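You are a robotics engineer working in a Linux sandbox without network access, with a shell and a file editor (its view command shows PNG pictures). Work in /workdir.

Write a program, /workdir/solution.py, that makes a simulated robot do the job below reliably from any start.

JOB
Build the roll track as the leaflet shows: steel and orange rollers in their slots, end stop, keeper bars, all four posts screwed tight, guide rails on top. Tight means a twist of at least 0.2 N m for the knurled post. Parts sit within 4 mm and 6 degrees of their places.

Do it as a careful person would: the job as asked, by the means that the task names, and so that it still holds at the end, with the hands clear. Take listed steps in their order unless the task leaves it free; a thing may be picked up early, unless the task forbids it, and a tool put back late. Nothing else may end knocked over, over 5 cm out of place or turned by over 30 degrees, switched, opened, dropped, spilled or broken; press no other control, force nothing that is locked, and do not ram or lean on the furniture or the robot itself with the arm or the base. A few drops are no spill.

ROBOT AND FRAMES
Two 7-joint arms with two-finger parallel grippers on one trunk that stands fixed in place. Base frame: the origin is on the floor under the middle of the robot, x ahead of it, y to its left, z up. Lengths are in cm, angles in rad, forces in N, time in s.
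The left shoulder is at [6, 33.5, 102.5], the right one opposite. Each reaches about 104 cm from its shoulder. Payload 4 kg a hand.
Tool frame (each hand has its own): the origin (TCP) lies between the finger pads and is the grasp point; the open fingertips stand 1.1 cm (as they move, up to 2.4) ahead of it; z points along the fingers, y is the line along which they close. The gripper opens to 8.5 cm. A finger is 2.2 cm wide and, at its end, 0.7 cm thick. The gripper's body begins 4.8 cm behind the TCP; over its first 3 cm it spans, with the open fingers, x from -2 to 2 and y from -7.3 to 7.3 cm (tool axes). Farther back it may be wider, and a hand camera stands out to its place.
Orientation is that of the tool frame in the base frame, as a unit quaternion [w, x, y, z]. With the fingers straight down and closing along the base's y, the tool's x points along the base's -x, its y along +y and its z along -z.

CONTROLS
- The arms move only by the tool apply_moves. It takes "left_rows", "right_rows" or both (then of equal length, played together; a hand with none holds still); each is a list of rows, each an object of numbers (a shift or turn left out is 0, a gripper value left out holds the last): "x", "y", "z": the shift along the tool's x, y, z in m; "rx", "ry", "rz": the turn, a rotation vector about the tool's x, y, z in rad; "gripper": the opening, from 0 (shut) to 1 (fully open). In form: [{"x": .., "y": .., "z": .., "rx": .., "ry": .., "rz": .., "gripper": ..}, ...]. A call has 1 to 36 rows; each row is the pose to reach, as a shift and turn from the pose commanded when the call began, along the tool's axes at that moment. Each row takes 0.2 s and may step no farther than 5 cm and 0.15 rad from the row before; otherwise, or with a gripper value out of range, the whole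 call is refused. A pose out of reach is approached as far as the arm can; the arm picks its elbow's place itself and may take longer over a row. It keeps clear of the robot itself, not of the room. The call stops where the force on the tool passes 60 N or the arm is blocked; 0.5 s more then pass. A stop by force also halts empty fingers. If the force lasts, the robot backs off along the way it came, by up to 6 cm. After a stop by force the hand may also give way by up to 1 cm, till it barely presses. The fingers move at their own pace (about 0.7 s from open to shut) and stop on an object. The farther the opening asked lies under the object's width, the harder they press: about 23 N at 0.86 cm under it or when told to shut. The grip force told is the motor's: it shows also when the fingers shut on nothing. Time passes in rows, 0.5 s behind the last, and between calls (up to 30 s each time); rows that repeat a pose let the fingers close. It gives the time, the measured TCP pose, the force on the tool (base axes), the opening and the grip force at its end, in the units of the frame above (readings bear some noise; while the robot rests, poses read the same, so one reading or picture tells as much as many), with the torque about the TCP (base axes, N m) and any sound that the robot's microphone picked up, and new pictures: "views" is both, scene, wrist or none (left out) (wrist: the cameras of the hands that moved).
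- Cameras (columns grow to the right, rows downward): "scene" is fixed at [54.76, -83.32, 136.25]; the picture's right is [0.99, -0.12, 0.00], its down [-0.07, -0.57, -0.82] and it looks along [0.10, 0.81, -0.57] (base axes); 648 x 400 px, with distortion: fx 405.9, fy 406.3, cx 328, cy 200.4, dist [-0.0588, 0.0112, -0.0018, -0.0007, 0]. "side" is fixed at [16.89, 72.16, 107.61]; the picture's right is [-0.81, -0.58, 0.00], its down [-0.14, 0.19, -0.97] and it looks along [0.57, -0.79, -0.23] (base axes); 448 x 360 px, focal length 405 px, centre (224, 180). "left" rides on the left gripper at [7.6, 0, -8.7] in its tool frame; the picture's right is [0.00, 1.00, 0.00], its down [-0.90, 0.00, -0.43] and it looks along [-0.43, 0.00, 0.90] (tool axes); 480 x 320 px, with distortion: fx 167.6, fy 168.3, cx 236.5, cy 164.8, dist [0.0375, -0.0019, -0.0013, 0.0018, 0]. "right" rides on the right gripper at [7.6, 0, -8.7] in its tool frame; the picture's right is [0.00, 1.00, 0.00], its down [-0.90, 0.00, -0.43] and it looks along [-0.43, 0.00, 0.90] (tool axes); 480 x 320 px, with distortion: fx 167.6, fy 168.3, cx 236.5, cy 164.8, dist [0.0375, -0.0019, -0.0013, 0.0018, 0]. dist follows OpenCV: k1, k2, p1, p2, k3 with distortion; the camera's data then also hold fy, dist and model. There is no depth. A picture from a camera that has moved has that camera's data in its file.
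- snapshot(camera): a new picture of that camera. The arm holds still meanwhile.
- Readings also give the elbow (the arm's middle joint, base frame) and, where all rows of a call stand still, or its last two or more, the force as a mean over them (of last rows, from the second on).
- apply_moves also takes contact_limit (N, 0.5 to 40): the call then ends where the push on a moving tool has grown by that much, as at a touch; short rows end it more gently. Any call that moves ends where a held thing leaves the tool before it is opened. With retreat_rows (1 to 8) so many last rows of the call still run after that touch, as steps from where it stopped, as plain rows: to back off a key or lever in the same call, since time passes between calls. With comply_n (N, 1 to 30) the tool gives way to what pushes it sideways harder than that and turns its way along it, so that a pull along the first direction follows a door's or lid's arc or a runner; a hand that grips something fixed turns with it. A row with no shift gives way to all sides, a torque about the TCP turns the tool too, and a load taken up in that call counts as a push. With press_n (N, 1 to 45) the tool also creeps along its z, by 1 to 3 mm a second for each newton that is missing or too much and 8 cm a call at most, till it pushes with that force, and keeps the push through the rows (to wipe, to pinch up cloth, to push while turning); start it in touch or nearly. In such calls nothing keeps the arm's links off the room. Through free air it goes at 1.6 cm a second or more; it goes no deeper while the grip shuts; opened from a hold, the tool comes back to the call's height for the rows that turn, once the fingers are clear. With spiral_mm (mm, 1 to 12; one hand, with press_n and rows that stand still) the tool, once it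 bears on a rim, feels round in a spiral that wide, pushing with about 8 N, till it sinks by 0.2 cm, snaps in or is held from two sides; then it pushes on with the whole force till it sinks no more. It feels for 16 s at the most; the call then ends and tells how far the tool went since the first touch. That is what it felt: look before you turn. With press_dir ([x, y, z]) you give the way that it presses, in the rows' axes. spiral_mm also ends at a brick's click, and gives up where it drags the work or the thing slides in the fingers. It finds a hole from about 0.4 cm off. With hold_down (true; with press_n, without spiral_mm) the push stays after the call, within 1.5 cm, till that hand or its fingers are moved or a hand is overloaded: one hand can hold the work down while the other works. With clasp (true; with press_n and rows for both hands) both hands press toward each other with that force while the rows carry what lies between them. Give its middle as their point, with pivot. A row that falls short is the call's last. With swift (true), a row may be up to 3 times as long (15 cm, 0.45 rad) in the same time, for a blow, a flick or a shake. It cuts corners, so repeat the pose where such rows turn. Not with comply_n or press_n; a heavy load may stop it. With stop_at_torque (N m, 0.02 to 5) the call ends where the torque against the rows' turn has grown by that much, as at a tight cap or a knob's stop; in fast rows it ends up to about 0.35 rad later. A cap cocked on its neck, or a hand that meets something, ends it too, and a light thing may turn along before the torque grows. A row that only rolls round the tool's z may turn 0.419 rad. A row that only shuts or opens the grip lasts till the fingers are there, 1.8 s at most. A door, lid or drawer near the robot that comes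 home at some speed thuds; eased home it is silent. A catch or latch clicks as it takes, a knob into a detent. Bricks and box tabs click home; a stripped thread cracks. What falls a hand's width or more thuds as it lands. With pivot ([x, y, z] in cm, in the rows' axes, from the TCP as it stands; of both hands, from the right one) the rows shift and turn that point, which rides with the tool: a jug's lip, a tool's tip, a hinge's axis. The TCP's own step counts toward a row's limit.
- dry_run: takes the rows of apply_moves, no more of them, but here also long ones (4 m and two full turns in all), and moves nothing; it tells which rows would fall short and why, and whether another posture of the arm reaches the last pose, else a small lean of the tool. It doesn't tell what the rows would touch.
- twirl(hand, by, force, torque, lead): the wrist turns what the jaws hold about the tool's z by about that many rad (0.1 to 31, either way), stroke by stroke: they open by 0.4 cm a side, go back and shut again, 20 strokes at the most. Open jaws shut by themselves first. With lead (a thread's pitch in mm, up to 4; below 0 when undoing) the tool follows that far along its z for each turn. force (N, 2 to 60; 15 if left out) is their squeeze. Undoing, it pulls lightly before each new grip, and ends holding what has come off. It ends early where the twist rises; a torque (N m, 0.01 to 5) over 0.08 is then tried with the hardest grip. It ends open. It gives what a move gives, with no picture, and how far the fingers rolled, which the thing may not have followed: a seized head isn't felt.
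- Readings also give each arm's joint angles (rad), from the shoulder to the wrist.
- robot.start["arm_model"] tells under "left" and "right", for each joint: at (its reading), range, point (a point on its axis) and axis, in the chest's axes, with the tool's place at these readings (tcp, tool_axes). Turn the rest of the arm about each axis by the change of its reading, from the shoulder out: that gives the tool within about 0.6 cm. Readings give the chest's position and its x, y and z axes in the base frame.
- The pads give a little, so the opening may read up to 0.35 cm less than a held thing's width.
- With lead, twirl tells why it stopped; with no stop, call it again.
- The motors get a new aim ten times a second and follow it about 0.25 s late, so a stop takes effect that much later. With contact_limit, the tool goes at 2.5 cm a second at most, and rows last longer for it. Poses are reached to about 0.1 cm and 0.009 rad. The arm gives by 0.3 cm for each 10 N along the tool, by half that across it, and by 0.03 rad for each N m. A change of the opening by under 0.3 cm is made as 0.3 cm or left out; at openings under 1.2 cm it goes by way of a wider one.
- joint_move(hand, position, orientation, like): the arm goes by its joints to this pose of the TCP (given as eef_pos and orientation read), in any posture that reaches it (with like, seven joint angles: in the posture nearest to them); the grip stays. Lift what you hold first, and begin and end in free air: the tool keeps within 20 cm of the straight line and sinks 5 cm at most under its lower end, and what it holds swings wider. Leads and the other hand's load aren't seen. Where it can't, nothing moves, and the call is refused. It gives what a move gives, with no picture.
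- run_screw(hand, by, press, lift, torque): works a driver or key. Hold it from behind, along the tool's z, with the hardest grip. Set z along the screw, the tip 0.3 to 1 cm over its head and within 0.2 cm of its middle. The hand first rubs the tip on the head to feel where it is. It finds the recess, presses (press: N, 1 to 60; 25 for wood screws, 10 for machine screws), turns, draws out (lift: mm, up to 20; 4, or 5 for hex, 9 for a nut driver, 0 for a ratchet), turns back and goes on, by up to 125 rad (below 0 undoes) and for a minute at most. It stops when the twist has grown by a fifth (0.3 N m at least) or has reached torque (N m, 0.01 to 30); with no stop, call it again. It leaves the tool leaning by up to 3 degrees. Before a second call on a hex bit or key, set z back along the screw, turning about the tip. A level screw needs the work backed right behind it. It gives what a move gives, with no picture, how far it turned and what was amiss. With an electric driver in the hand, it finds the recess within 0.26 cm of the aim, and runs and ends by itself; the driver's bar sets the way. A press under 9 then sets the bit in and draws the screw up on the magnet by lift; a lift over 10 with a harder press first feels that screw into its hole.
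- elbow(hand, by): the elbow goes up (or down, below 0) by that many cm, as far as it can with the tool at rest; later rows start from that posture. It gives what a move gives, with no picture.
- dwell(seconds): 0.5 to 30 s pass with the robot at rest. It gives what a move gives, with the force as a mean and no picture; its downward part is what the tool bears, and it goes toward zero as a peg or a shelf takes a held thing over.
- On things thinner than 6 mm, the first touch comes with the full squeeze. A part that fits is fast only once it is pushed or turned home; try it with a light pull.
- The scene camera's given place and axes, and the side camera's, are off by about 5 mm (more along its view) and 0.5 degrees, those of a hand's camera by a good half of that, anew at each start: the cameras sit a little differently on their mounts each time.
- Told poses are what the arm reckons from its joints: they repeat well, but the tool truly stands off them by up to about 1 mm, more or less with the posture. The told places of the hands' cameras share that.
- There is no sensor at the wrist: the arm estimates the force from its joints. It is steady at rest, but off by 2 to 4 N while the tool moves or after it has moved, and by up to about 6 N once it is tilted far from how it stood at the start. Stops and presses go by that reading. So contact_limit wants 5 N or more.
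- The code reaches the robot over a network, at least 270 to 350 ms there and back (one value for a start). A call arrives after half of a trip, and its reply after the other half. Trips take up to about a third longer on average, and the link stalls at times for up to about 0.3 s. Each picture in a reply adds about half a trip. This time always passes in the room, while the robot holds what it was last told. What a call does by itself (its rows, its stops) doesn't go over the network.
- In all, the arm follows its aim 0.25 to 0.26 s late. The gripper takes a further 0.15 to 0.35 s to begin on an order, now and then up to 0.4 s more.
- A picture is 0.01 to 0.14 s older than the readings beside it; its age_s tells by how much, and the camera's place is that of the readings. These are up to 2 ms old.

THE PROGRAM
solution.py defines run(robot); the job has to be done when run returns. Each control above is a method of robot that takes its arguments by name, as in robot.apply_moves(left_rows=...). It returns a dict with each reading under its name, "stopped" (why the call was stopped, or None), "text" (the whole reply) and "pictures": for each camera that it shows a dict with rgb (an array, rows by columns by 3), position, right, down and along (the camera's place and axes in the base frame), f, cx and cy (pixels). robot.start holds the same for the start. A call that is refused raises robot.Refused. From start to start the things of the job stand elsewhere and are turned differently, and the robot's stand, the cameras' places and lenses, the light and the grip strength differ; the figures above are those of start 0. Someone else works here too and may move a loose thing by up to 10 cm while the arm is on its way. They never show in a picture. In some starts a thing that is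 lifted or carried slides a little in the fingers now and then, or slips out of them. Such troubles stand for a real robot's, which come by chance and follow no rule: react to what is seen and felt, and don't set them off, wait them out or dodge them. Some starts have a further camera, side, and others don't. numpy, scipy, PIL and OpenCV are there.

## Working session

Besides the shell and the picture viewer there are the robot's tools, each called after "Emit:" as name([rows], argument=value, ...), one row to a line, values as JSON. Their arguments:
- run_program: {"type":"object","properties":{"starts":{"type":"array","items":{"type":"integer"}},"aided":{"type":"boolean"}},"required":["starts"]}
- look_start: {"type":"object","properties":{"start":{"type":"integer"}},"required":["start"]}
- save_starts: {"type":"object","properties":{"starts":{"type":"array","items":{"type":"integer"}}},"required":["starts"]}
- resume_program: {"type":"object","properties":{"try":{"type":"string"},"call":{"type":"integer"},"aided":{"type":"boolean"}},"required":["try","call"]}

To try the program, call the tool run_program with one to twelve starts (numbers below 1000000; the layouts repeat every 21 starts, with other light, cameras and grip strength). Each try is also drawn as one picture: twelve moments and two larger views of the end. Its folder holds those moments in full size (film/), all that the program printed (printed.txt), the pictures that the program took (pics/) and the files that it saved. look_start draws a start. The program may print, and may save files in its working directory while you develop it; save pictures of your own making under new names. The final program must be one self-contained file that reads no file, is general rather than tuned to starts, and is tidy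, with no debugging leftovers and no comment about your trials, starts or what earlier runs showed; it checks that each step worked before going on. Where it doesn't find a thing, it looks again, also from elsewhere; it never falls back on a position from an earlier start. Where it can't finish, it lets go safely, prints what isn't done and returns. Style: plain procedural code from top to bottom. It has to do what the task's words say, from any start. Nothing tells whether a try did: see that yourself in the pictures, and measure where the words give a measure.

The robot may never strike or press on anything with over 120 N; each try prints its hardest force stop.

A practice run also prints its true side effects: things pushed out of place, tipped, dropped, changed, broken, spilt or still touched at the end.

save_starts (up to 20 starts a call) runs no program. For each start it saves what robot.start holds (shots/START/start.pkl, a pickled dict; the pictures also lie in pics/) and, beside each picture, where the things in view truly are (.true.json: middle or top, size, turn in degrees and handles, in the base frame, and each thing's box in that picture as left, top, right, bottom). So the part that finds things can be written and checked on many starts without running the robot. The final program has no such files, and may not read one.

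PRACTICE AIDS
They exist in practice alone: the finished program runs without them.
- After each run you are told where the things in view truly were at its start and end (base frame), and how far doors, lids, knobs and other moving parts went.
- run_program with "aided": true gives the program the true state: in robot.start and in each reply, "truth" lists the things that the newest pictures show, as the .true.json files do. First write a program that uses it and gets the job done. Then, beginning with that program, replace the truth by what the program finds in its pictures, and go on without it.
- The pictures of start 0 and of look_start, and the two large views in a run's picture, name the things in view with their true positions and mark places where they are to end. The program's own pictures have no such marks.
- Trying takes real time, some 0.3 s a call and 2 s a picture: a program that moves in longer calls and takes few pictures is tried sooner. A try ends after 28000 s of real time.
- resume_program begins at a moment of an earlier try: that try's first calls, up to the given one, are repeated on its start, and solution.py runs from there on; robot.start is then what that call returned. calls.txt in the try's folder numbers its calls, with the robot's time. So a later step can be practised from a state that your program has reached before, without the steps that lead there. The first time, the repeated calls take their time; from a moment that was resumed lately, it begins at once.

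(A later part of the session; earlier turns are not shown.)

```bash
cd /workdir; for n in 117 124; do echo == $n; grep -E "DROP TEST|SETBACK|GIVEN UP|ERROR|plan post|find post" runs/032_*$n*/log.txt | cut -c1-260; done
```

```text
== 117
find post 8 2.3 [ 61.67 -31.26  77.  ] [-0. -0.  1.] -6
find post 8 2.05 [62.53 36.07 77.  ] [-0.  0.  1.] 0
find post 7 2.24 [ 57.06 -33.45  77.  ] [-0. -0.  1.] 7
find post 6 1.98 [57.35 32.92 77.  ] [-0.  0.  1.] 6
plan post left -1.54 4.2 [62.57 36.09 77.05] -15 None
plan post left -1.55 4.2 [62.54 36.01 77.05] -24 None
DROP TEST 0 [62.5 36.  89.5] [68.8  8.3]
SETBACK dropped
find post 57 2.02 [62.53 36.06 77.  ] [ 0. -0.  1.] -6
plan post left -1.55 4.2 [62.52 36.06 77.06] -21 None
plan post left -1.55 4.2 [62.5  36.04 77.06] -18 None
DROP TEST 0.61 [62.5 36.  87.3] [68.7  8.3]
SETBACK dropped
find post 59 1.89 [62.67 15.36 75.05] [-0.96 -0.1  -0.25] -167
plan post left -0.0 7.699999999999999 [62.84 16.43 76.02] -98 (35, 12, 0)
plan post left -0.08 7.699999999999999 [62.82 16.4  76.02] -97 (35, 12, 0)
SETBACK the fingers missed the post
find post 62 2.08 [63.46 15.24 75.05] [-0.96 -0.1  -0.25] -169
plan post left 0.33 7.699999999999999 [63.67 16.3  76.02] -100 (35, 12, 0)
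plan post left 0.05 7.699999999999999 [63.65 16.32 76.02] -99 (35, 12, 0)
SETBACK the fingers missed the post
find post 59 2.06 [64.13 15.23 75.05] [-0.96 -0.1  -0.25] -169
plan post left 0.32 7.699999999999999 [64.33 16.29 76.02] -100 (35, 12, 0)
plan post left 0.05 7.699999999999999 [64.3  16.33 76.02] -98 (35, 12, 0)
SETBACK the fingers missed the post
find post 59 2.13 [65.01 15.23 75.05] [-0.96 -0.1  -0.25] -170
plan post left 0.49 7.699999999999999 [65.23 16.29 76.01] -101 (35, 12, 0)
plan post left 0.27 7.699999999999999 [65.2  16.27 76.01] -99 (35, 12, 0)
SETBACK the fingers missed the post
GIVEN UP post [65.  15.2 75. ] [-0.96 -0.1  -0.25] False
plan post left -1.57 4.2 [57.34 32.93 77.05] -49 None
plan post left -1.57 4.2 [57.34 32.86 77.05] -49 None
DROP TEST 0.52 [57.4 32.9 87.3] [68.7  8.3]
SETBACK dropped
find post 67 1.92 [64.47 25.33 74.95] [-0.98 -0.07 -0.18] -71
plan post left -1.0 4.2 [64.22 23.39 77.06] -93 (-55, -5, 0)
plan post left -1.0 4.2 [64.23 23.41 77.06] -93 (-55, -5, 0)
SETBACK the post does not yet lie as it should
find post 65 2.11 [57.99 53.06 75.16] [-1.   -0.   -0.09] 58
plan post left -1.8 4.2 [58.33 53.57 76.66] -124 (90, 58, 0)
plan post left -1.8 4.2 [58.39 53.53 76.66] -125 (90, 58, 0)
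SETBACK the post does not yet lie as it should
find post 57 2.09 [57.87 53.43 77.  ] [-0.  0.  1.] 2
plan post left -1.77 4.2 [57.86 53.43 77.06] -42 None
plan post left -1.77 4.2 [57.91 53.37 77.06] -42 None
DROP TEST 0.55 [57.9 53.4 87.3] [68.8  8.3]
SETBACK dropped
find post 70 1.99 [60.76 29.   74.96] [-0.98 -0.01 -0.22] -50
plan post left -1.07 4.2 [61.86 27.47 77.13] -53 (-55, -5, 0)
plan post left -1.07 4.2 [61.85 27.41 77.13] -54 (-55, -5, 0)
SETBACK the post does not yet lie as it should
find post 62 2.15 [57.81 52.93 75.19] [-1.   -0.   -0.09] 56
plan post left -1.8 4.2 [58.15 53.43 76.69] -125 (90, 58, 0)
plan post left -1.8 4.2 [58.15 53.36 76.69] -124 (90, 58, 0)
SETBACK the post does not yet lie as it should
find post 60 2.15 [58.07 53.3  77.  ] [-0.  0.  1.] -2
plan post left -1.77 4.2 [58.07 53.3  77.05] -45 None
plan post left -1.77 4.2 [58.06 53.3  77.05] -45 None
plan post right -1.58 4.2 [ 57.05 -33.49  77.05] 52 None
plan post right -1.58 4.2 [ 57.08 -33.41  77.05] 50 None
DROP TEST 0.57 [ 57.1 -33.4  90.7] [68.7 -8. ]
SETBACK dropped
find post 53 2.02 [ 64.9  -21.57  75.14] [-0.97 -0.01 -0.23] 93
plan post right -0.95 4.2 [ 64.93 -19.71  77.35] 90 (-55, -5, 0)
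plan post right -0.95 4.2 [ 65.   -19.71  77.35] 89 (-55, -5, 0)
SETBACK the post does not yet lie as it should
find post 62 1.91 [ 57.73 -52.87  74.92] [-0.98 -0.   -0.21] -55
plan post right -1.78 4.2 [ 57.95 -53.22  76.47] 123 (90, 58, 0)
plan post right -1.78 4.2 [ 58.   -53.16  76.47] 122 (90, 58, 0)
SETBACK the post does not yet lie as it should
find post 60 2.11 [ 57.92 -52.9   77.  ] [0. 0. 1.] -2
plan post right -1.77 4.2 [ 57.91 -52.9   77.05] 40 None
plan post right -1.77 4.2 [ 57.9  -52.89  77.05] 39 None
DROP TEST 0 [ 57.9 -52.9  88.1] [68.7 -7.9]
SETBACK dropped
find post 53 1.9 [ 56.65 -45.76  74.93] [-0.97 -0.08 -0.22] -59
plan post right -1.7 4.2 [ 56.68 -46.68  76.84] 99 (90, 58, 0)
plan post right -1.7 4.2 [ 56.66 -46.65  76.84] 98 (90, 58, 0)
SETBACK the post does not yet lie as it should
find post 57 2.13 [ 57.98 -52.75  77.  ] [ 0. -0.  1.] -5
plan post right -1.77 4.2 [ 57.98 -52.75  77.05] 52 None
plan post right -1.77 4.2 [ 57.97 -52.76  77.05] 38 None
== 124
find post 7 2.19 [ 58.26 -34.09  77.  ] [ 0. -0.  1.] -2
find post 6 1.93 [65.28 32.57 77.  ] [0. 0. 1.] 0
find post 5 1.84 [ 66.61 -21.37  77.  ] [0. 0. 1.] -1
find post 4 1.82 [57.   33.75 77.  ] [0. 0. 1.] 0
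plan post left -1.59 4.2 [56.98 33.77 77.05] -45 None
plan post left -1.59 4.2 [56.99 33.8  77.05] -45 None
DROP TEST 0.31 [57.  33.8 87.3] [69.4  8.3]
SETBACK dropped
find post 72 1.93 [62.1  22.77 77.  ] [ 0. -0.  1.] 0
plan post left -1.49 4.2 [65.28 32.63 77.05] -45 None
plan post left -1.49 4.2 [65.23 32.6  77.05] -45 None
DROP TEST 0.53 [65.2 32.7 87.4] [69.3  8.3]
SETBACK dropped
find post 68 1.93 [68.23 16.14 77.  ] [0. 0. 1.] 0
plan post left -1.43 4.2 [62.09 22.83 77.05] -45 None
plan post left -1.43 4.2 [62.04 22.8  77.05] -45 None
plan post right -1.58 4.2 [ 58.25 -34.13  77.05] 43 None
plan post right -1.58 4.2 [ 58.31 -34.05  77.05] 43 None
DROP TEST 0.49 [ 58.3 -34.   90.7] [69.  -7.9]
SETBACK dropped
find post 89 1.99 [ 67.01 -21.78  77.  ] [0. 0. 1.] 0
plan post left -0.32 4.2 [68.13 15.94 77.06] -75 None
plan post left -0.32 4.2 [68.27 16.07 77.06] -75 None
plan post right -1.36 4.2 [ 67.01 -21.78  77.05] 75 None
plan post right -1.36 4.2 [ 67.04 -21.74  77.05] 75 None
DROP TEST 0 [ 67.1 -21.7  85. ] [68.9 -7.9]
SETBACK dropped
find post 96 2.03 [ 60.82 -19.69  75.02] [-0.97  0.1  -0.21] -44
find post 94 1.1 [ 67.02 -21.77  77.  ] [0. 0. 1.] -1
find post 75 1.1 [ 67.02 -21.77  77.  ] [0. 0. 1.] -1
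find post 95 1.1 [ 67.02 -21.77  77.  ] [0. 0. 1.] -1
find post 54 1.1 [ 67.02 -21.77  77.  ] [0. 0. 1.] -1
find post 64 1.1 [ 67.02 -21.77  77.  ] [0. 0. 1.] -1
ERROR the post was not found
GIVEN UP post [ 60.8 -19.7  75. ] [-0.97  0.1  -0.21] False
plan post right -1.36 4.2 [ 67.02 -21.77  77.06] 74 None
SETBACK the post is not where it was
find post 96 2.02 [ 60.82 -19.68  75.01] [-0.97 -0.07 -0.21] 1
plan post right -0.58 7.699999999999999 [ 60.71 -20.12  76.05] 73 (35, 12, 0)
plan post right -0.58 7.699999999999999 [ 60.75 -20.13  76.05] 75 (35, 12, 0)
SETBACK the post does not yet lie as it should
find post 65 1.96 [ 60.18 -49.84  75.1 ] [-0.99  0.   -0.17] -52
plan post right -1.73 4.2 [ 60.47 -50.19  76.64] 129 (90, 58, 0)
plan post right -1.73 4.2 [ 60.5  -50.01  76.64] 127 (90, 58, 0)
SETBACK the post does not yet lie as it should
find post 60 2.13 [ 58.03 -51.17  77.  ] [ 0. -0.  1.] 1
plan post right -1.75 4.2 [ 58.03 -51.17  77.06] 46 None
plan post right -1.75 4.2 [ 58.06 -51.17  77.06] 46 None
DROP TEST 0 [ 58.  -51.2  87.2] [68.9 -7.9]
SETBACK dropped
find post 63 2.15 [ 58.08 -51.18  77.  ] [ 0. -0.  1.] 1
plan post right -1.75 4.2 [ 58.07 -51.18  77.06] 46 None
plan post right -1.75 4.2 [ 58.07 -51.2   77.06] 46 None
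DROP TEST 0.19 [ 58.1 -51.2  90.6] [68.9 -7.9]
SETBACK dropped
find post 94 2.17 [ 61.73 -37.27  77.  ] [ 0. -0.  1.] 0
plan post right -1.58 4.2 [ 61.73 -37.27  77.06] 44 None
plan post right -1.58 4.2 [ 61.69 -37.28  77.06] 44 None
```

```bash
cd /workdir; cat src/a_shapes.py src/c_arms.py
```

```text
"""Builds the roll track. Lengths are in cm, angles in rad, poses are 4 x 4 matrices in the base frame.

The parts are found and measured by fitting their shapes to the pictures of the hand cameras.
The frame's far side lies beyond an upright hand, so the frame is drawn near for the work
and pushed back afterwards.
"""
from itertools import islice, product

import cv2
import numpy as np
from scipy.spatial.transform import Rotation

inv = np.linalg.inv
norm = np.linalg.norm
rad = np.radians

SIDE = {"left": 1, "right": -1}
BENCH = 74.0
world = {}


class Setback(Exception):
    """A step did not work out; it is tried again after a fresh look at the bench."""


# ---------------------------------------------------------------- poses

def rigid(shift=(0, 0, 0), turn=(0, 0, 0)):
    pose = np.eye(4)
    pose[:3, :3] = Rotation.from_rotvec(np.array(turn, float)).as_matrix()
    pose[:3, 3] = shift
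    return pose


def flat(x, y, z, yaw=0.0):
    return rigid((x, y, z), (0, 0, yaw))


def apply(pose, points):
    return np.asarray(points, float) @ pose[:3, :3].T + pose[:3, 3]


def turn_of(pose):
    return Rotation.from_matrix(pose[:3, :3]).as_rotvec()


def yaw_of(pose):
    return np.arctan2(pose[1, 0], pose[0, 0])


def wrap(angle):
    return (angle + np.pi) % (2 * np.pi) - np.pi


def raised(pose, by):
    return rigid((0, 0, by)) @ pose


# ---------------------------------------------------------------- the kit

def box(centre, size, colour):
    return np.array(centre, float), np.array(size, float) / 2, None, colour


def rod(centre, diameter, length, axis, colour):
    half = np.full(3, diameter / 2)
    half[axis] = length / 2
    return np.array(centre, float), half, axis, colour


def bar(length, width, height, holes, colour):
    return [box((0, 0, height / 2), (length, width, height), colour)] + [
        rod((x, 0, z), 0.93, 0.004, 2, "hole") for x in (-holes, holes) for z in (0, height)]


def roller(colour):
    return [rod((0, 0, 0), 3.6, 11.4, 0, colour), rod((0, 0, 0), 3.2, 12.0, 0, "dark"),
            rod((0, 0, 0), 0.8, 15.6, 0, "steel")]


# The frame's x runs from its blue end to its yellow end.
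SLOTS = [-12.2 + 5.4 * i for i in range(5)]
STUDS = (-9.5, 6.7)
SIDES = (-7.1, 7.1)
SHANK = 1.46
TEETH = [-15.4] + [slot + s for slot in SLOTS for s in (-0.47, 0.47)] + [15.4]
SHAPES = {
    "frame": [box((0, y, 1.8), (30.8, 1.6, 3.6), "blue") for y in SIDES]
    + [box(((a + b) / 2, y, 4.05), (b - a, 1.6, 0.9), "blue")
       for y in SIDES for a, b in zip(TEETH[::2], TEETH[1::2])]
    + [rod((x, y, 5.55), 0.8, 2.1, 2, "steel") for y in SIDES for x in STUDS]
    + [box((13.9, 0, 1.5), (3.0, 12.6, 3.0), "yellow"), box((-14.2, 0, 0.7), (2.4, 12.6, 1.4), "blue")]
    + [rod((13.9, y, 3.925), 0.66, 1.85, 2, "steel") for y in (-3.5, 3.5)],
    "steel roller": roller("steel"),
    "orange roller": roller("orange"),
    "end stop": bar(11.0, 2.2, 5.0, 3.5, "iron"),
    "keeper bar": bar(25.2, 1.6, 0.9, 8.1, "steel"),
    "guide rail": bar(25.2, 1.6, 1.2, 8.1, "green"),
    "post": [rod((0, 0, 0.75), 2.6, 1.5, 2, "brass"), rod((0, 0, 2.95), SHANK, 2.9, 2, "brass"),
             rod((0, 0, 5.2), 0.66, 1.6, 2, "brass")],
}
COUNTS = {"frame": 1, "steel roller": 3, "orange roller": 2, "end stop": 1,
          "keeper bar": 2, "guide rail": 2, "post": 4}
BARS = ("keeper bar", "guide rail")


def fingertip(width):
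    """How far the fingertips stand ahead of the TCP."""
    return np.sqrt(5.71 ** 2 - (width / 2 - 0.5) ** 2) - 3.3


def gripper_shape(width):
    tip = fingertip(width)
    shape = [box((0, 0, -6.6), (4.0, 14.6, 3.0), "hand")]
    for side in (-1, 1):
        shape += [box((0, side * (width / 2 + 0.35), tip - 0.4), (2.2, 0.7, 0.8), "hand"),
                  box((0, side * (width / 2 + 0.7), tip - 2.3), (2.2, 1.4, 3.0), "hand"),
                  box((0, side * (width / 2 + 1.6), tip - 5.4), (3.8, 3.2, 3.2), "hand")]
    return shape


def hand_shape(width):
    """The gripper with its camera and the wrist."""
    return gripper_shape(width) + [box((8.0, 0, -10.5), (4.0, 16.0, 4.5), "hand"),
                                   rod((0, 0, -21), 13.0, 22, 2, "hand")]


def corners(solid):
    signs = np.array([(x, y, z) for x in (-1, 1) for y in (-1, 1) for z in (-1, 1)])
    return solid[0] + signs * solid[1]


def extent(shape, pose=np.eye(4)):
    points = apply(pose, np.vstack([corners(solid) for solid in shape]))
    return points.min(0), points.max(0)


def filling(solid):
    """Points throughout a solid."""
    centre, half, axis, _ = solid
    points = np.stack(np.meshgrid(*[np.linspace(-h, h, 2 + int(h / 0.25)) for h in half]), -1).reshape(-1, 3)
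    if axis is not None:
        across = np.arange(3) != axis
        points[:, across] /= np.maximum(norm(points[:, across] / half[across], axis=1), 1)[:, None]
    return centre + points


BOUNDS = {kind: extent(SHAPES[kind]) for kind in SHAPES}
BODIES = {kind: np.vstack([filling(solid) for solid in SHAPES[kind]]) for kind in SHAPES}


def body(part):
    return apply(part["pose"], BODIES[part["kind"]])


def middle(part):
    return apply(part["pose"], np.mean(BOUNDS[part["kind"]], 0))


def others(*parts):
    return [p for p in world["parts"] if not p.get("lost") and not any(p is q for q in parts)]


def bodies(parts):
    return np.vstack([np.zeros((0, 3))] + [body(part) for part in parts])


def loose_parts(kind=None):
    return [p for p in world["parts"] if p["kind"] != "frame" and "seat" not in p and kind in (None, p["kind"])]


def group(part):
    """The part, and with the frame all that has been fitted to it."""
    return [part] + [p for p in world["parts"] if "seat" in p and part["kind"] == "frame"]


def place(part, pose):
    part["pose"] = pose
    for fitted in group(part)[1:]:
        fitted["pose"] = pose @ fitted["seat"]


def distances(shape, pose, points):
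    """How far each point is from a shape; below 0 where it lies in it."""
    local = apply(inv(pose), points)
    least = np.full(len(points), 99.0)
    for centre, half, axis, _ in shape:
        beyond = np.abs(local - centre) - half
        if axis is not None:
            across = np.arange(3) != axis
            beyond = np.c_[beyond[:, axis], norm((local - centre)[:, across], axis=1) - half[across][0]]
        least = np.minimum(least, norm(np.maximum(beyond, 0), axis=1) + np.minimum(beyond.max(1), 0))
    return least


def clearance(shape, pose, points):
    return distances(shape, pose, points).min(initial=99.0)


def overlap(part):
    """The share of the part that would lie well inside other parts or the bench."""
    points = body(part)[::7]
    gaps = [distances(SHAPES[p["kind"]], p["pose"], points) for p in others(*group(part))]
    return np.mean(np.min(gaps + [points[:, 2] - BENCH + 0.1], 0) < -0.3)


# ---------------------------------------------------------------- arms

POSTURE = [0.0, 0.8, -0.4, 1.0, 0.2, 1.35, 1.2]


def read(reply):
    """Keeps the poses of the tools and of what they hold up to date."""
    world["reply"] = reply
    for hand in SIDE:
        w, x, y, z = reply[hand + "_orientation"]
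        world["tool"][hand] = rigid(reply[hand + "_eef_pos"], Rotation.from_quat([x, y, z, w]).as_rotvec())
        for part in load(hand):
            part["pose"] = world["tool"][hand] @ part["grip"]
            if opening(hand) < part["width"] - 0.5:
                let_go(part)
                part["lost"] = True
                raise Setback("the %s slipped out of the fingers" % part["kind"])
    return reply


def call(control, **arguments):
    return read(getattr(world["robot"], control)(**arguments))


def load(hand):
    return [part for part in world["parts"] if part.get("hand") == hand]


def let_go(part):
    part["hand"] = None


def opening(hand):
    return world["reply"][hand + "_width"]


def row(step=np.eye(4), width=None):
    values = dict(zip(("x", "y", "z", "rx", "ry", "rz"), np.r_[step[:3, 3] / 100, turn_of(step)].tolist()))
    return values if width is None else {**values, "gripper": float(np.clip(width / 8.5, 0, 1))}


def set_opening(hand, width):
    call("apply_moves", **{hand + "_rows": [row(width=width)]})
    return opening(hand)


def look(hand):
    picture = call("apply_moves", **{hand + "_rows": [row()]}, views="wrist")["pictures"][hand]
    return make_view(hand, picture, world["tool"][hand], opening(hand))


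def tool_pose(point, yaw, lean, width=8.5):
    """The tool with its fingertips at point; its camera stands out toward yaw, and its wrist leans the other way."""
    return flat(*point, yaw) @ rigid(turn=(0, -lean, 0)) @ rigid(turn=(np.pi, 0, 0)) @ rigid((0, 0, -fingertip(width)))


def twist(hand, pose):
    """How far the pose turns the wrist from the middle of its working range."""
    return wrap(yaw_of(pose) + SIDE[hand] * rad(45))


def in_reach(hand, pose):
    shoulder = np.array(world["reply"]["chest position"]) + (6, 33.5 * SIDE[hand], 0)
    return norm(apply(pose, (0, 0, -31)) - shoulder) < 72.3 and abs(twist(hand, pose)) < rad(105)


def move(goals, width=None, pace=2.5, **options):
    """Eases the hands to their goal poses, at pace cm a row; tells whether they got there without a stop."""
    ways = {hand: inv(world["tool"][hand]) @ goal for hand, goal in goals.items()}
    count = int(np.ceil(max(max(norm(way[:3, 3]) / pace, norm(turn_of(way)) / 0.095, 2) for way in ways.values())))
    shares = np.arange(count + 1) / count
    shares = shares if "contact_limit" in options else shares ** 2 * (3 - 2 * shares)
    for first in range(0, count, 36):
        rows = {}
        for hand, way in ways.items():
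            path = [rigid(way[:3, 3] * share, turn_of(way) * share) for share in shares[first:first + 37]]
            rows[hand + "_rows"] = [row(inv(path[0]) @ pose, width) for pose in path[1:]]
        reply = call("apply_moves", **rows, **options)
        if reply["stopped"] or any("out of reach" in key for key in reply):
            return False
    return True


def lower(hand, goal, limit=8):
    """Goes down gently; tells whether the hand got there. A touch counts when it is felt twice at one height."""
    height = np.inf
    while not move({hand: goal}, pace=0.5, contact_limit=limit):
        height, last = world["tool"][hand][2, 3], height
        if height > last - 0.3:
            return False
    return True


def roll_by(hand, angle, **options):
    """Rolls the tool about its z."""
    steps = np.linspace(0, angle, int(abs(angle) / 0.2) + 2)[1:]
    return call("apply_moves", **{hand + "_rows": [{"rz": float(step)} for step in steps]}, **options)


def bear_down(hand, force):
    call("apply_moves", **{hand + "_rows": [row()] * 10}, press_n=force)


def swing(hand, goal):
    """Goes to a pose high over the bench by the joints, into the arm's working posture."""
    x, y, z, w = Rotation.from_matrix(goal[:3, :3]).as_quat().tolist()
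    try:
        call("joint_move", hand=hand, position=goal[:3, 3].tolist(), orientation=[w, x, y, z], like=POSTURE)
    except world["robot"].Refused:
        move({hand: goal})


def underside(hand, pose, width=0.0):
    """Height of the lowest point of the hand and its load at this pose."""
    return min([extent(hand_shape(width), pose)[0][2]]
               + [apply(pose @ part["grip"], BODIES[part["kind"]])[:, 2].min() for part in load(hand)])


def above_all(hand, pose, room=2.2):
    """The pose, raised as far as is needed for the hand and its load to pass over everything on the bench."""
    top = bodies(others(*load(hand)))[:, 2].max(initial=BENCH + 6.6)
    return raised(pose, max(0.0, top + room - underside(hand, pose)))


def lift(hand, room=2.2):
    goal = above_all(hand, world["tool"][hand], room)
    if goal[2, 3] > world["tool"][hand][2, 3] + 0.6:
        move({hand: goal}, pace=1.5)


def fly(hand, goal, width=None):
    """Goes to a pose above everything on the bench; by the joints where the straight way fails."""
    tool = world["tool"][hand]
    turn = twist(hand, goal) - twist(hand, tool)
    if abs(turn) > 2.4:
        move({hand: flat(*tool[:3, 3], turn / 2) @ rigid(-tool[:3, 3]) @ tool})
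    if not move({hand: goal}, width):
        lift(hand, 10)
        swing(hand, raised(goal, 8))
        if not move({hand: goal}, width):
            raise Setback("the %s hand did not get to its place" % hand)


def retire(hand):
    """Takes a hand out of the way."""
    rest = tool_pose((48, 42 * SIDE[hand], BENCH + 24), -SIDE[hand] * rad(45), rad(10))
    if norm((rest - world["tool"][hand])[:3, 3]) > 3:
        lift(hand)
        fly(hand, rest)


def travel(hand, goal, width=None):
    """Takes the hand over everything on the bench to goal, or to the place above it."""
    retire("left" if hand == "right" else "right")
    lift(hand)
    fly(hand, above_all(hand, goal), width)
```

```bash
cd /workdir; cat src/b_vision.py
```

```text
# ---------------------------------------------------------------- pictures

CAMERA_MOUNT = (7.6, 0, -8.7)


def ramp(value, low, high):
    return np.clip((value - low) / (high - low), 0, 1)


def camera(view):
    return view["slack"] @ view["told"] @ world["mount"][view["hand"]]


def pixels(view, points):
    """Pixels of points that are given in the camera's axes."""
    depth = np.maximum(points[..., 2], 1e-3)
    x, y = np.clip(points[..., 0] / depth, -2.2, 2.2), np.clip(points[..., 1] / depth, -2.2, 2.2)
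    k1, k2, p1, p2 = view["dist"][:4]
    r = x * x + y * y
    scale = 1 + k1 * r + k2 * r * r
    return np.stack([x * scale + 2 * p1 * x * y + p2 * (r + 2 * x * x),
                     y * scale + p1 * (r + 2 * y * y) + 2 * p2 * x * y], -1) * view["focal"] + view["centre"]


def project(view, points):
    return pixels(view, apply(inv(camera(view)), points))


def sample(image, places, method=cv2.INTER_LINEAR):
    return cv2.remap(image, places.astype(np.float32), None, method)


def bench_grid(height, step=0.25):
    x, y = np.meshgrid(np.arange(40, 100, step), np.arange(-72, 72, step), indexing="ij")
    return np.stack([x, y, np.full_like(x, BENCH + height)], -1)


def cells(points):
    """The indices of the cells of the bench grid under these points."""
    grid = bench_grid(0)
    return tuple(np.clip(np.round((points - grid[0, 0])[:, :2] * 4).astype(int), 0, np.array(grid.shape[:2]) - 1).T)


def uncovered(view, hulls):
    """1 at the pixels that lie clear of these convex bodies, else 0."""
    covered = np.zeros(view["image"].shape[:2], np.uint8)
    for points in hulls:
        cv2.fillConvexPoly(covered, cv2.convexHull(project(view, points).round().astype(np.int32)), 1)
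    return 1 - cv2.dilate(covered, np.ones((7, 7), np.uint8)).astype(np.float32)


def make_view(hand, picture, tool, width):
    """A picture with its camera, the pixels that the gripper leaves open, and a map for each colour."""
    told = np.eye(4)
    told[:3, :3] = Rotation.from_matrix(np.array([picture[k] for k in ("right", "down", "along")]).T).as_matrix()
    told[:3, 3] = apply(tool, CAMERA_MOUNT)
    rgb = picture["rgb"].astype(np.float32)
    view = {"hand": hand, "told": told, "slack": np.eye(4), "image": cv2.GaussianBlur(rgb, (0, 0), 0.6),
            "focal": np.array([picture["f"], picture.get("fy", picture["f"])]),
            "centre": np.array([picture["cx"], picture["cy"]]), "dist": picture.get("dist", np.zeros(5))}
    view["open"] = np.pad(uncovered(view, [apply(tool, corners(s)) for s in gripper_shape(width)])[5:-5, 5:-5], 5)

    # Colours are judged against the bench top, which takes out the light and the camera's cast.
    log = np.log(cv2.GaussianBlur(rgb, (0, 0), 0.9) + 8)
    tones = np.dstack([log[..., 0] - log[..., 1], log[..., 2] - log[..., 1], log.max(2)])
    places = project(view, bench_grid(0, 1.0)[12:50, 14:-14])
    seen = sample(tones, places)[sample(view["open"], places) > 0.99]
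    bench = world["bench tone"].setdefault(hand, np.median(seen, 0))
    alike = seen[norm((seen - bench)[:, :2], axis=1) < 0.08]
    red, blue, light = np.moveaxis(tones - (np.median(alike, 0) if len(alike) > 30 else bench), 2, 0)
    grey = ramp(blue - red - 0.06 * light, 0.07, 0.15) * ramp(red, -0.3, -0.2)
    view["colours"] = {
        "blue": ramp(-red, 0.15, 0.3) * ramp(blue, 0.15, 0.3),
        "green": ramp(-red, 0.15, 0.35) * ramp(-blue, -0.08, 0.05),
        "orange": ramp(red, 0.33, 0.5),
        "brass": (ramp(np.maximum(0.3 * light, 1.1 * light) - blue, 0.15, 0.35)
                  * ramp(-red, -0.48, -0.36) * ramp(red, -0.1, 0.02)),
        "yellow": ramp(-blue, 0.12, 0.25) * ramp(light, -0.4, -0.15) * ramp(-np.abs(red), -0.3, -0.18),
        "steel": grey * ramp(light, -1.3, -0.9),
        "iron": grey * ramp(-light, -0.1, 0.15),
        "dark": grey * ramp(-light, 0.5, 0.9),
        "bench": ramp(-np.hypot(red, blue), -0.08, -0.04) * ramp(light, -0.7, -0.4),
    }
    return view


# ---------------------------------------------------------------- fitting shapes to pictures

def cast(parts, origin, rays):
    """Depth, colour and surface normal of what each ray meets first."""
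    depth = np.full(len(rays), 1e9)
    colours = np.full(len(rays), "", "U8")
    normals = np.zeros((len(rays), 3))
    for part in parts:
        start, local = apply(inv(part["pose"]), origin), rays @ part["pose"][:3, :3] + 1e-12
        ends = (np.array(BOUNDS[part["kind"]])[:, None] - start) / local
        index = np.flatnonzero(ends.min(0).max(1) <= ends.max(0).min(1))
        way = local[index]
        for centre, half, axis, colour in SHAPES[part["kind"]] if len(index) else ():
            offset = start - centre
            ends = np.array([(-half - offset) / way, (half - offset) / way])
            near, far = ends.min(0), ends.max(0)
            if axis is None:
                enter, leave, normal = near.max(1), far.min(1), np.eye(3)[near.argmax(1)]
            else:
                across = np.arange(3) != axis
                radius = half[across][0]
                a, b = (way[:, across] ** 2).sum(1), way[:, across] @ offset[across]
                square = b * b - a * (offset[across] @ offset[across] - radius ** 2)
                root = np.sqrt(np.maximum(square, 0))
                enter = np.maximum((-b - root) / a, near[:, axis])
                leave = np.minimum(np.where(square > 0, (root - b) / a, -1e9), far[:, axis])
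                normal = np.where((enter > near[:, axis])[:, None],
                                  (offset + way * enter[:, None]) * across / radius, np.eye(3)[axis])
            hit = (enter <= leave) & (enter > 0) & (enter < depth[index] - 1e-6)
            depth[index[hit]], colours[index[hit]] = enter[hit], colour
            normals[index[hit]] = normal[hit] @ part["pose"][:3, :3].T
    return depth, colours, normals


def outline(kind, eye, gap):
    """Points and tangents along a shape's edges, and along its contours as seen from eye."""
    def spread(length, least):
        count = max(least, int(length / gap))
        return (np.arange(count)[:, None] + 0.5) / max(count, 1) * 2 - 1

    axes = np.eye(3)
    points, tangents = [], []
    for centre, half, axis, _ in SHAPES[kind]:
        for a in range(3) if axis is None else [axis]:
            b, c = (a + 1) % 3, (a + 2) % 3
            if axis is None:
                offsets = [s * half[b] * axes[b] + t * half[c] * axes[c] for s in (-1, 1) for t in (-1, 1)]
            else:
                look = eye - centre
                opening = np.arccos(min(1, half[b] / (np.hypot(look[b], look[c]) + 1e-9)))
                offsets = [half[b] * (np.cos(t) * axes[b] + np.sin(t) * axes[c])
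                           for t in np.arctan2(look[c], look[b]) + np.array([-opening, opening])]
                t = np.pi * spread(6.3 * half[b], 16)
                for end in (-half[a], half[a]) if half[a] > 0.01 else (0,):
                    points.append(centre + end * axes[a] + half[b] * (np.cos(t) * axes[b] + np.sin(t) * axes[c]))
                    tangents.append(np.cos(t) * axes[c] - np.sin(t) * axes[b])
            for offset in offsets:
                steps = spread(2 * half[a], 2 if axis is None else 0) * (half[a] - 0.1)
                points.append(centre + offset + steps * axes[a])
                tangents.append(np.tile(axes[a], (len(steps), 1)))
    return np.vstack(points), np.vstack(tangents)


def visible_edges(part, view, scene):
    """A part's edge points that the view shows: places in the part, normals in the picture, colours on both sides."""
    eye = camera(view)[:3, 3]
    pose = part["pose"]
    gap = np.clip(norm(eye - pose[:3, 3]) / 70, 0.2, 0.6)
    local, tangents = outline(part["kind"], apply(inv(pose), eye), gap)
    points, tangents = apply(pose, local), tangents @ pose[:3, :3].T
    places = project(view, points)
    distance = norm(points - eye, axis=1)
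    rays = (points - eye) / distance[:, None]
    aside = np.cross(rays, tangents)
    keep = (sample(view["open"], places[None])[0] > 0.99) & (norm(aside, axis=1) > 0.25) & (distance < 48)
    local, points, tangents, places, distance, rays, aside = (
        v[keep] for v in (local, points, tangents, places, distance, rays, aside))
    aside /= norm(aside, axis=1)[:, None] * view["focal"][0]
    depth, colours, faces = cast(scene, eye, np.vstack([rays, rays - aside, rays + aside]))
    depth, colours, faces = depth.reshape(3, -1), colours.reshape(3, -1), faces.reshape(3, -1, 3)
    keep = (depth[0] > distance - 0.06) & (np.abs(depth[1:] - distance).min(0) < 0.9)
    keep &= depth[1:].min(0) > distance - 1.5
    keep &= ((colours[1] != colours[2]) | (np.abs((faces[1] * faces[2]).sum(1)) < 0.8)
             | (np.abs(depth[1] - depth[2]) > 1.5))
    normals = (project(view, points + 0.01 * tangents) - places)[:, ::-1] * (-1, 1)
    normals /= norm(normals, axis=1)[:, None] + 1e-12
    return local[keep], normals[keep], colours[1][keep], colours[2][keep]


def colour_step(view, lines, behind, ahead):
    """How well each spot on the search lines shows the change from one colour to the other."""
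    step = np.zeros(lines.shape[:2])
    for name in set(behind) | set(ahead):
        if name in view["colours"]:
            sign = (ahead == name).astype(float) - (behind == name)
            step += sign[:, None] * sample(view["colours"][name], lines)
    sides = np.isin(behind, list(view["colours"])).astype(int) + np.isin(ahead, list(view["colours"]))
    return (step[:, 6:] - step[:, :-6]) / np.maximum(sides, 1)[:, None]


def find_edges(view, places, normals, behind, ahead, reach):
    """Offset along each normal to the picture's edge, and its weight: by colour from afar, then by contrast."""
    offsets = np.arange(-reach - 2, reach + 2.01, 0.5)
    lines = places[:, None] + offsets[:, None] * normals[:, None]
    if reach > 3:
        strength = colour_step(view, lines, behind, ahead)
    else:
        along = normals[:, None, ::-1] * (1, -1)
        image = sum(sample(view["image"], lines + k * along, cv2.INTER_CUBIC) for k in (-1, 0, 1)) / 3
        strength = norm(image[:, 4:-2] - image[:, 2:-4], axis=2) / 25
    offsets = offsets[3:-3]
    peaks = (strength[:, 1:-1] >= strength[:, :-2]) & (strength[:, 1:-1] > strength[:, 2:])
    merit = np.where(peaks, strength[:, 1:-1] * np.exp(-0.5 * (offsets[1:-1] / reach) ** 2), 0)
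    best = merit.argmax(1) + 1
    a, b, c = (strength[np.arange(len(best)), best + k] for k in (-1, 0, 1))
    found = offsets[best] + np.clip(0.25 * (a - c) / np.minimum(a - 2 * b + c, -1e-6), -0.5, 0.5)
    return found, (merit.max(1) > 0) * np.clip(b, 0, 1) / (1 + (found / (0.4 * reach)) ** 2)


def fit(parts, views, freedom, pivot=None, mounts=False, reaches=(9, 7, 5, 4, 2.5, 2, 1.5, 1.5)):
    """Moves the parts till their edges lie on those in the views; with mounts, the cameras' mounts too.

    freedom is the doubt in shift and turn. Each part turns about its own place, or all as one about pivot.
    Gives how closely the edges agree in the end, from 0 to 1.
    """
    scene = parts + others(*parts)
    pivots = [rigid(p["pose"][:3, 3]) if pivot is None else pivot for p in parts]
    blocks = [i if pivot is None else 0 for i in range(len(parts))]
    doubt = np.array([freedom] * len(parts) + [np.array([0.25, 0.25, 0.6] + [0.006] * 3) * (1 if mounts else 1e-4)] * 2
                     + [np.array([0.04] * 3 + [0.0005] * 3) * (1 if mounts else 1e-3)] * len(views)).ravel()
    total = np.zeros(len(doubt))
    edges = {}
    for stage, reach in enumerate(reaches):
        matrix, vector, agreement = np.diag(doubt ** -2), -total * doubt ** -2, []
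        for v, view in enumerate(views):
            eye = camera(view)
            for i, part in enumerate(parts):
                if stage % 2 == 0:
                    edges[v, i] = visible_edges(part, view, scene)
                local, normals, behind, ahead = edges[v, i]
                if len(local) < 4:
                    continue
                points = apply(part["pose"], local)
                places = project(view, points)
                offsets, weights = find_edges(view, places, normals, behind, ahead, reach)
                slope = np.stack([((project(view, points + d) - places) * normals).sum(1)
                                  for d in np.eye(3) * 1e-3], 1) * 1e3
                rows = np.zeros((len(points), len(doubt)))
                for block, about, sign in ((blocks[i], pivots[i], 1), (len(parts) + (view["hand"] == "left"), eye, -1),
                                           (len(parts) + 2 + v, rigid(eye[:3, 3]), -1)):
                    rows[:, 6 * block:6 * block + 3] = sign * slope @ about[:3, :3]
                    rows[:, 6 * block + 3:6 * block + 6] = sign * np.cross(points - about[:3, 3], slope) @ about[:3, :3]
                matrix += rows.T @ (rows * weights[:, None])
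                vector += rows.T @ (weights * offsets)
                agreement += list(weights)
        step = np.linalg.solve(matrix, vector)
        total += step
        nudges = [rigid(s[:3], s[3:]) for s in step.reshape(-1, 6)]
        for part, about, block in zip(parts, pivots, blocks):
            part["pose"] = about @ nudges[block] @ inv(about) @ part["pose"]
        if mounts:
            for view, nudge in zip(views, nudges[len(parts) + 2:]):
                about = rigid(camera(view)[:3, 3])
                view["slack"] = about @ nudge @ inv(about) @ view["slack"]
            for hand, nudge in zip(("right", "left"), nudges[len(parts):]):
                world["mount"][hand] = world["mount"][hand] @ nudge
    return sum(agreement) / (len(agreement) + 8)


def support(parts, views):
    """For the parts' visible edge points: how well the views show each, and its weight, which favours the ends."""
    scene = parts + others(*parts)
    shown, weights = [], []
    for view, part in product(views, parts):
        local, normals, behind, ahead = visible_edges(part, view, scene)
        keep = (behind != ahead) & (behind != "hole") & (ahead != "hole")
        if keep.any():
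            places = project(view, apply(part["pose"], local[keep]))
            lines = places[:, None] + np.arange(-2.5, 2.6, 0.5)[:, None] * normals[keep, None]
            shown += list(ramp(colour_step(view, lines, behind[keep], ahead[keep]).max(1), 0.1, 0.5))
            along = project(view, apply(part["pose"], local[keep] + (0.01, 0, 0))) - places
            across = ((along * normals[keep]).sum(1) / (norm(along, axis=1) + 1e-9)) ** 2
            weights += list(1 + across * (6 if part["kind"] in BARS else 0))
    return np.array(shown), np.array(weights)


def match(parts, views):
    """How well the views show the parts at their poses, from 0 to 1."""
    shown, weights = support(parts, views)
    return shown @ weights / (weights.sum() + 8)


def slide_along(part, views):
    """Moves a part along its length to where the views show the most of it."""
    start = part["pose"]
    poses = [start @ rigid((shift, 0, 0)) for shift in np.arange(-9, 9.1, 0.3)]
    merits = []
    for pose in poses:
        place(part, pose)
        shown, weights = support([part], views)
        merits.append((shown - 0.5) @ weights)
    place(part, poses[np.argmax(merits)])


def go_by_holes(part, view):
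    """Corrects a bar along its length by its holes. Gives False where they should show and don't."""
    local, normals, behind, ahead = visible_edges(part, view, others())
    rim = (behind == "hole") | (ahead == "hole")
    if part["kind"] not in BARS or rim.sum() < 12:
        return True
    poses = [part["pose"] @ rigid((shift, 0, 0)) for shift in np.linspace(-1.5, 1.5, 61)]
    contrasts = [find_edges(view, project(view, apply(pose, local[rim])), normals[rim], None, None, 2)[1].mean()
                 for pose in poses]
    note("holes", part["kind"], rim.sum(), round(contrasts[30], 2), round(max(contrasts), 2), round(np.argmax(contrasts) * 0.05 - 1.5, 2))
    if max(contrasts) > max(contrasts[30] + 0.2, 0.45):
        part["pose"] = poses[np.argmax(contrasts)]
    return max(contrasts) > 0.2


# ---------------------------------------------------------------- finding parts

SEEN = 0.45
# Doubt in shift and turn: of a part that lies level, and of one that has fallen.
LEVEL = (2.0, 2.0, 0.01, 1e-4, 1e-4, 0.2)
FALLEN = (2.0, 2.0, 2.0, 0.2, 0.2, 0.2)
# How many pixels off an edge is looked for, stage by stage, when a fit is already close.
CLOSE = (3, 2.5, 2.5, 2, 1.5, 1.5)


def rests(kind):
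    """The poses in which a part can lie on the bench, the proper one first."""
    if "roller" in kind:
        return [rigid((0, 0, 2.35))]
    turns = {"frame": [], "post": [(0, rad(100), 0)], "end stop": [(np.pi / 2, 0, 0), (0, np.pi / 2, 0)]}
    poses = [np.eye(4)] + [rigid(turn=turn) for turn in turns.get(kind, [(np.pi / 2, 0, 0)])]
    return [raised(pose, -apply(pose, BODIES[kind])[:, 2].min()) for pose in poses]


def bench_map(views, colour, height, unseen, known=()):
    """How much each place at this height over the bench shows the colour, apart from the known parts."""
    hulls = [apply(p["pose"], corners(solid)) for p in known for solid in SHAPES[p["kind"]] if solid[3] == colour]
    total, seen = 0.01 * unseen, 0.01
    for view in views:
        places = project(view, bench_grid(height))
        weight = sample(view["open"] * uncovered(view, hulls), places)
        total, seen = total + weight * sample(view["colours"][colour], places), seen + weight
    return total / seen


def guesses(part, rest, views, near, radius):
    """Free poses at which the part's footprint fits the colour map, the best first."""
    kind = part["kind"]
    colour = SHAPES[kind][0][3]
    span = int(norm(np.abs(extent(SHAPES[kind], rest)).max(0)[:2]) * 4) + 7
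    x, y = np.meshgrid(*[np.arange(-span, span + 1) / 4] * 2, indexing="ij")
    eye = np.array([0, 0, 1e4])
    rays = np.c_[x.ravel(), y.ravel(), np.zeros(x.size)] - eye
    depth, colours, _ = cast([{"kind": kind, "pose": rest}], eye, rays / 1e4)
    inside = (colours == colour).reshape(x.shape).astype(np.float32)
    ring = cv2.dilate(inside, np.ones((11, 11))) - cv2.dilate(inside, np.ones((3, 3)))
    kernel = inside / inside.sum() - 0.8 * ring / ring.sum()
    height = np.mean(1e4 - depth[colours == colour])
    shown = bench_map(views, colour, 0.6 * height + 0.4 * extent(SHAPES[kind], rest)[0][2], 0.2, others(*group(part)))
    yaws = np.arange(0.0, 180 if np.allclose(inside, inside[::-1]) else 360, 4)
    scores = [cv2.filter2D(shown, -1, cv2.warpAffine(kernel, cv2.getRotationMatrix2D((span, span), yaw, 1), x.shape))
              for yaw in yaws]
    grid = bench_grid(0)
    best, turn = np.max(scores, 0) * world["ground"], np.argmax(scores, 0)
    best[norm(grid[..., :2] - near[:2], axis=2) > radius] = 0
    while best.max() > 0.2:
        cell = np.unravel_index(best.argmax(), best.shape)
        best[norm(grid - grid[cell], axis=2) < 2.5] = 0
        for flip in (0, np.pi) if kind == "frame" else (0,):
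            pose = flat(*grid[cell], rad(yaws[turn[cell]]) + flip) @ rest
            if kind == "frame" or overlap({"kind": kind, "pose": pose}) < 0.25:
                yield pose


def settle(part, views, freedom=LEVEL):
    """Fits a part to the views; gives how well they then show it, and how closely the edges agree."""
    agreement = fit(group(part), views, freedom, rigid(middle(part)))
    return match(group(part), views), agreement


def track(part, views):
    """Measures a part anew about where it is thought to be; gives how well the views show it."""
    before = part["pose"]
    (score, agreement), pose = settle(part, views), part["pose"]
    if score < 0.85 and part["kind"] != "post":
        slide_along(part, views)
        other, closer = settle(part, views)
        if other > score + 0.05 and closer > agreement + 0.03:
            note("along", round(score, 2), round(other, 2), round(agreement, 2), round(closer, 2), (part["pose"] - pose)[:3, 3].round(2))
            score, pose = other, part["pose"]
    note("track", part["kind"], round(score, 2), (pose - before)[:3, 3].round(2), round(np.degrees(wrap(yaw_of(pose) - yaw_of(before))), 2))
    place(part, before if score < SEEN else pose)
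    return score


def fallen_starts(part, views, radius):
    """Poses from which to fit a part that may lie any way up, and on top of other things."""
    near, top = middle(part), bodies(others(part))[:, 2].max() - BENCH
    starts = [part["pose"]]
    for rest, height in product(rests(part["kind"]), np.arange(0, top + 0.5, 1.5)):
        slant = min(height / (0.4 * np.ptp(extent(SHAPES[part["kind"]], rest), axis=0)[0]), 0.5)
        for guess in islice(guesses(part, raised(rest, height), views, near, radius), 2):
            centre = flat(*middle({**part, "pose": guess}), yaw_of(guess @ inv(rest)))
            starts += [centre @ rigid(turn=(0, pitch, 0)) @ inv(centre) @ guess for pitch in {0, -slant, slant}]
    return starts


def find(part, views, radius, anyhow=False, least=1.1):
    """Searches the views for a part: on the bench the right way up, or else anyhow."""
    kind, before = part["kind"], part["pose"]
    part["lost"] = True
    level = LEVEL[:2] + (0.3 if "roller" in kind else 0.01,) + LEVEL[3:]
    trials = [(guess, level) for guess in islice(guesses(part, rests(kind)[0], views, middle(part), radius), 8)]
    if anyhow:
        trials.append((before, LEVEL))
    if anyhow and kind != "frame":
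        trials += [(start, FALLEN) for start in fallen_starts(part, views, radius)]
    best, pose = least, before
    for start, freedom in trials:
        place(part, start)
        if settle(part, views, freedom)[0] < 0.35:
            continue
        agreement = fit(group(part), views, freedom, rigid(middle(part)), reaches=CLOSE)
        score = match(group(part), views)
        merit = score + 2 * agreement - 0.25 * (freedom is FALLEN)
        if merit > best and score > SEEN and overlap(part) < 0.1:
            best, pose = merit, part["pose"]
        if best > 2.0:
            break
    note("find", kind, len(trials), round(best, 2), middle({**part, "pose": pose}).round(2), pose[2, :3].round(2), round(np.degrees(yaw_of(pose))))
    part["lost"] = pose is before
    place(part, pose)


def in_view(part, views):
    """Whether some view has a good share of the part in the open."""
    points = body(part)[::20]
    return any(sample(view["open"], project(view, points)[None]).mean() > 0.5
               and norm(camera(view)[:3, 3] - middle(part)) < 42 for view in views)
```

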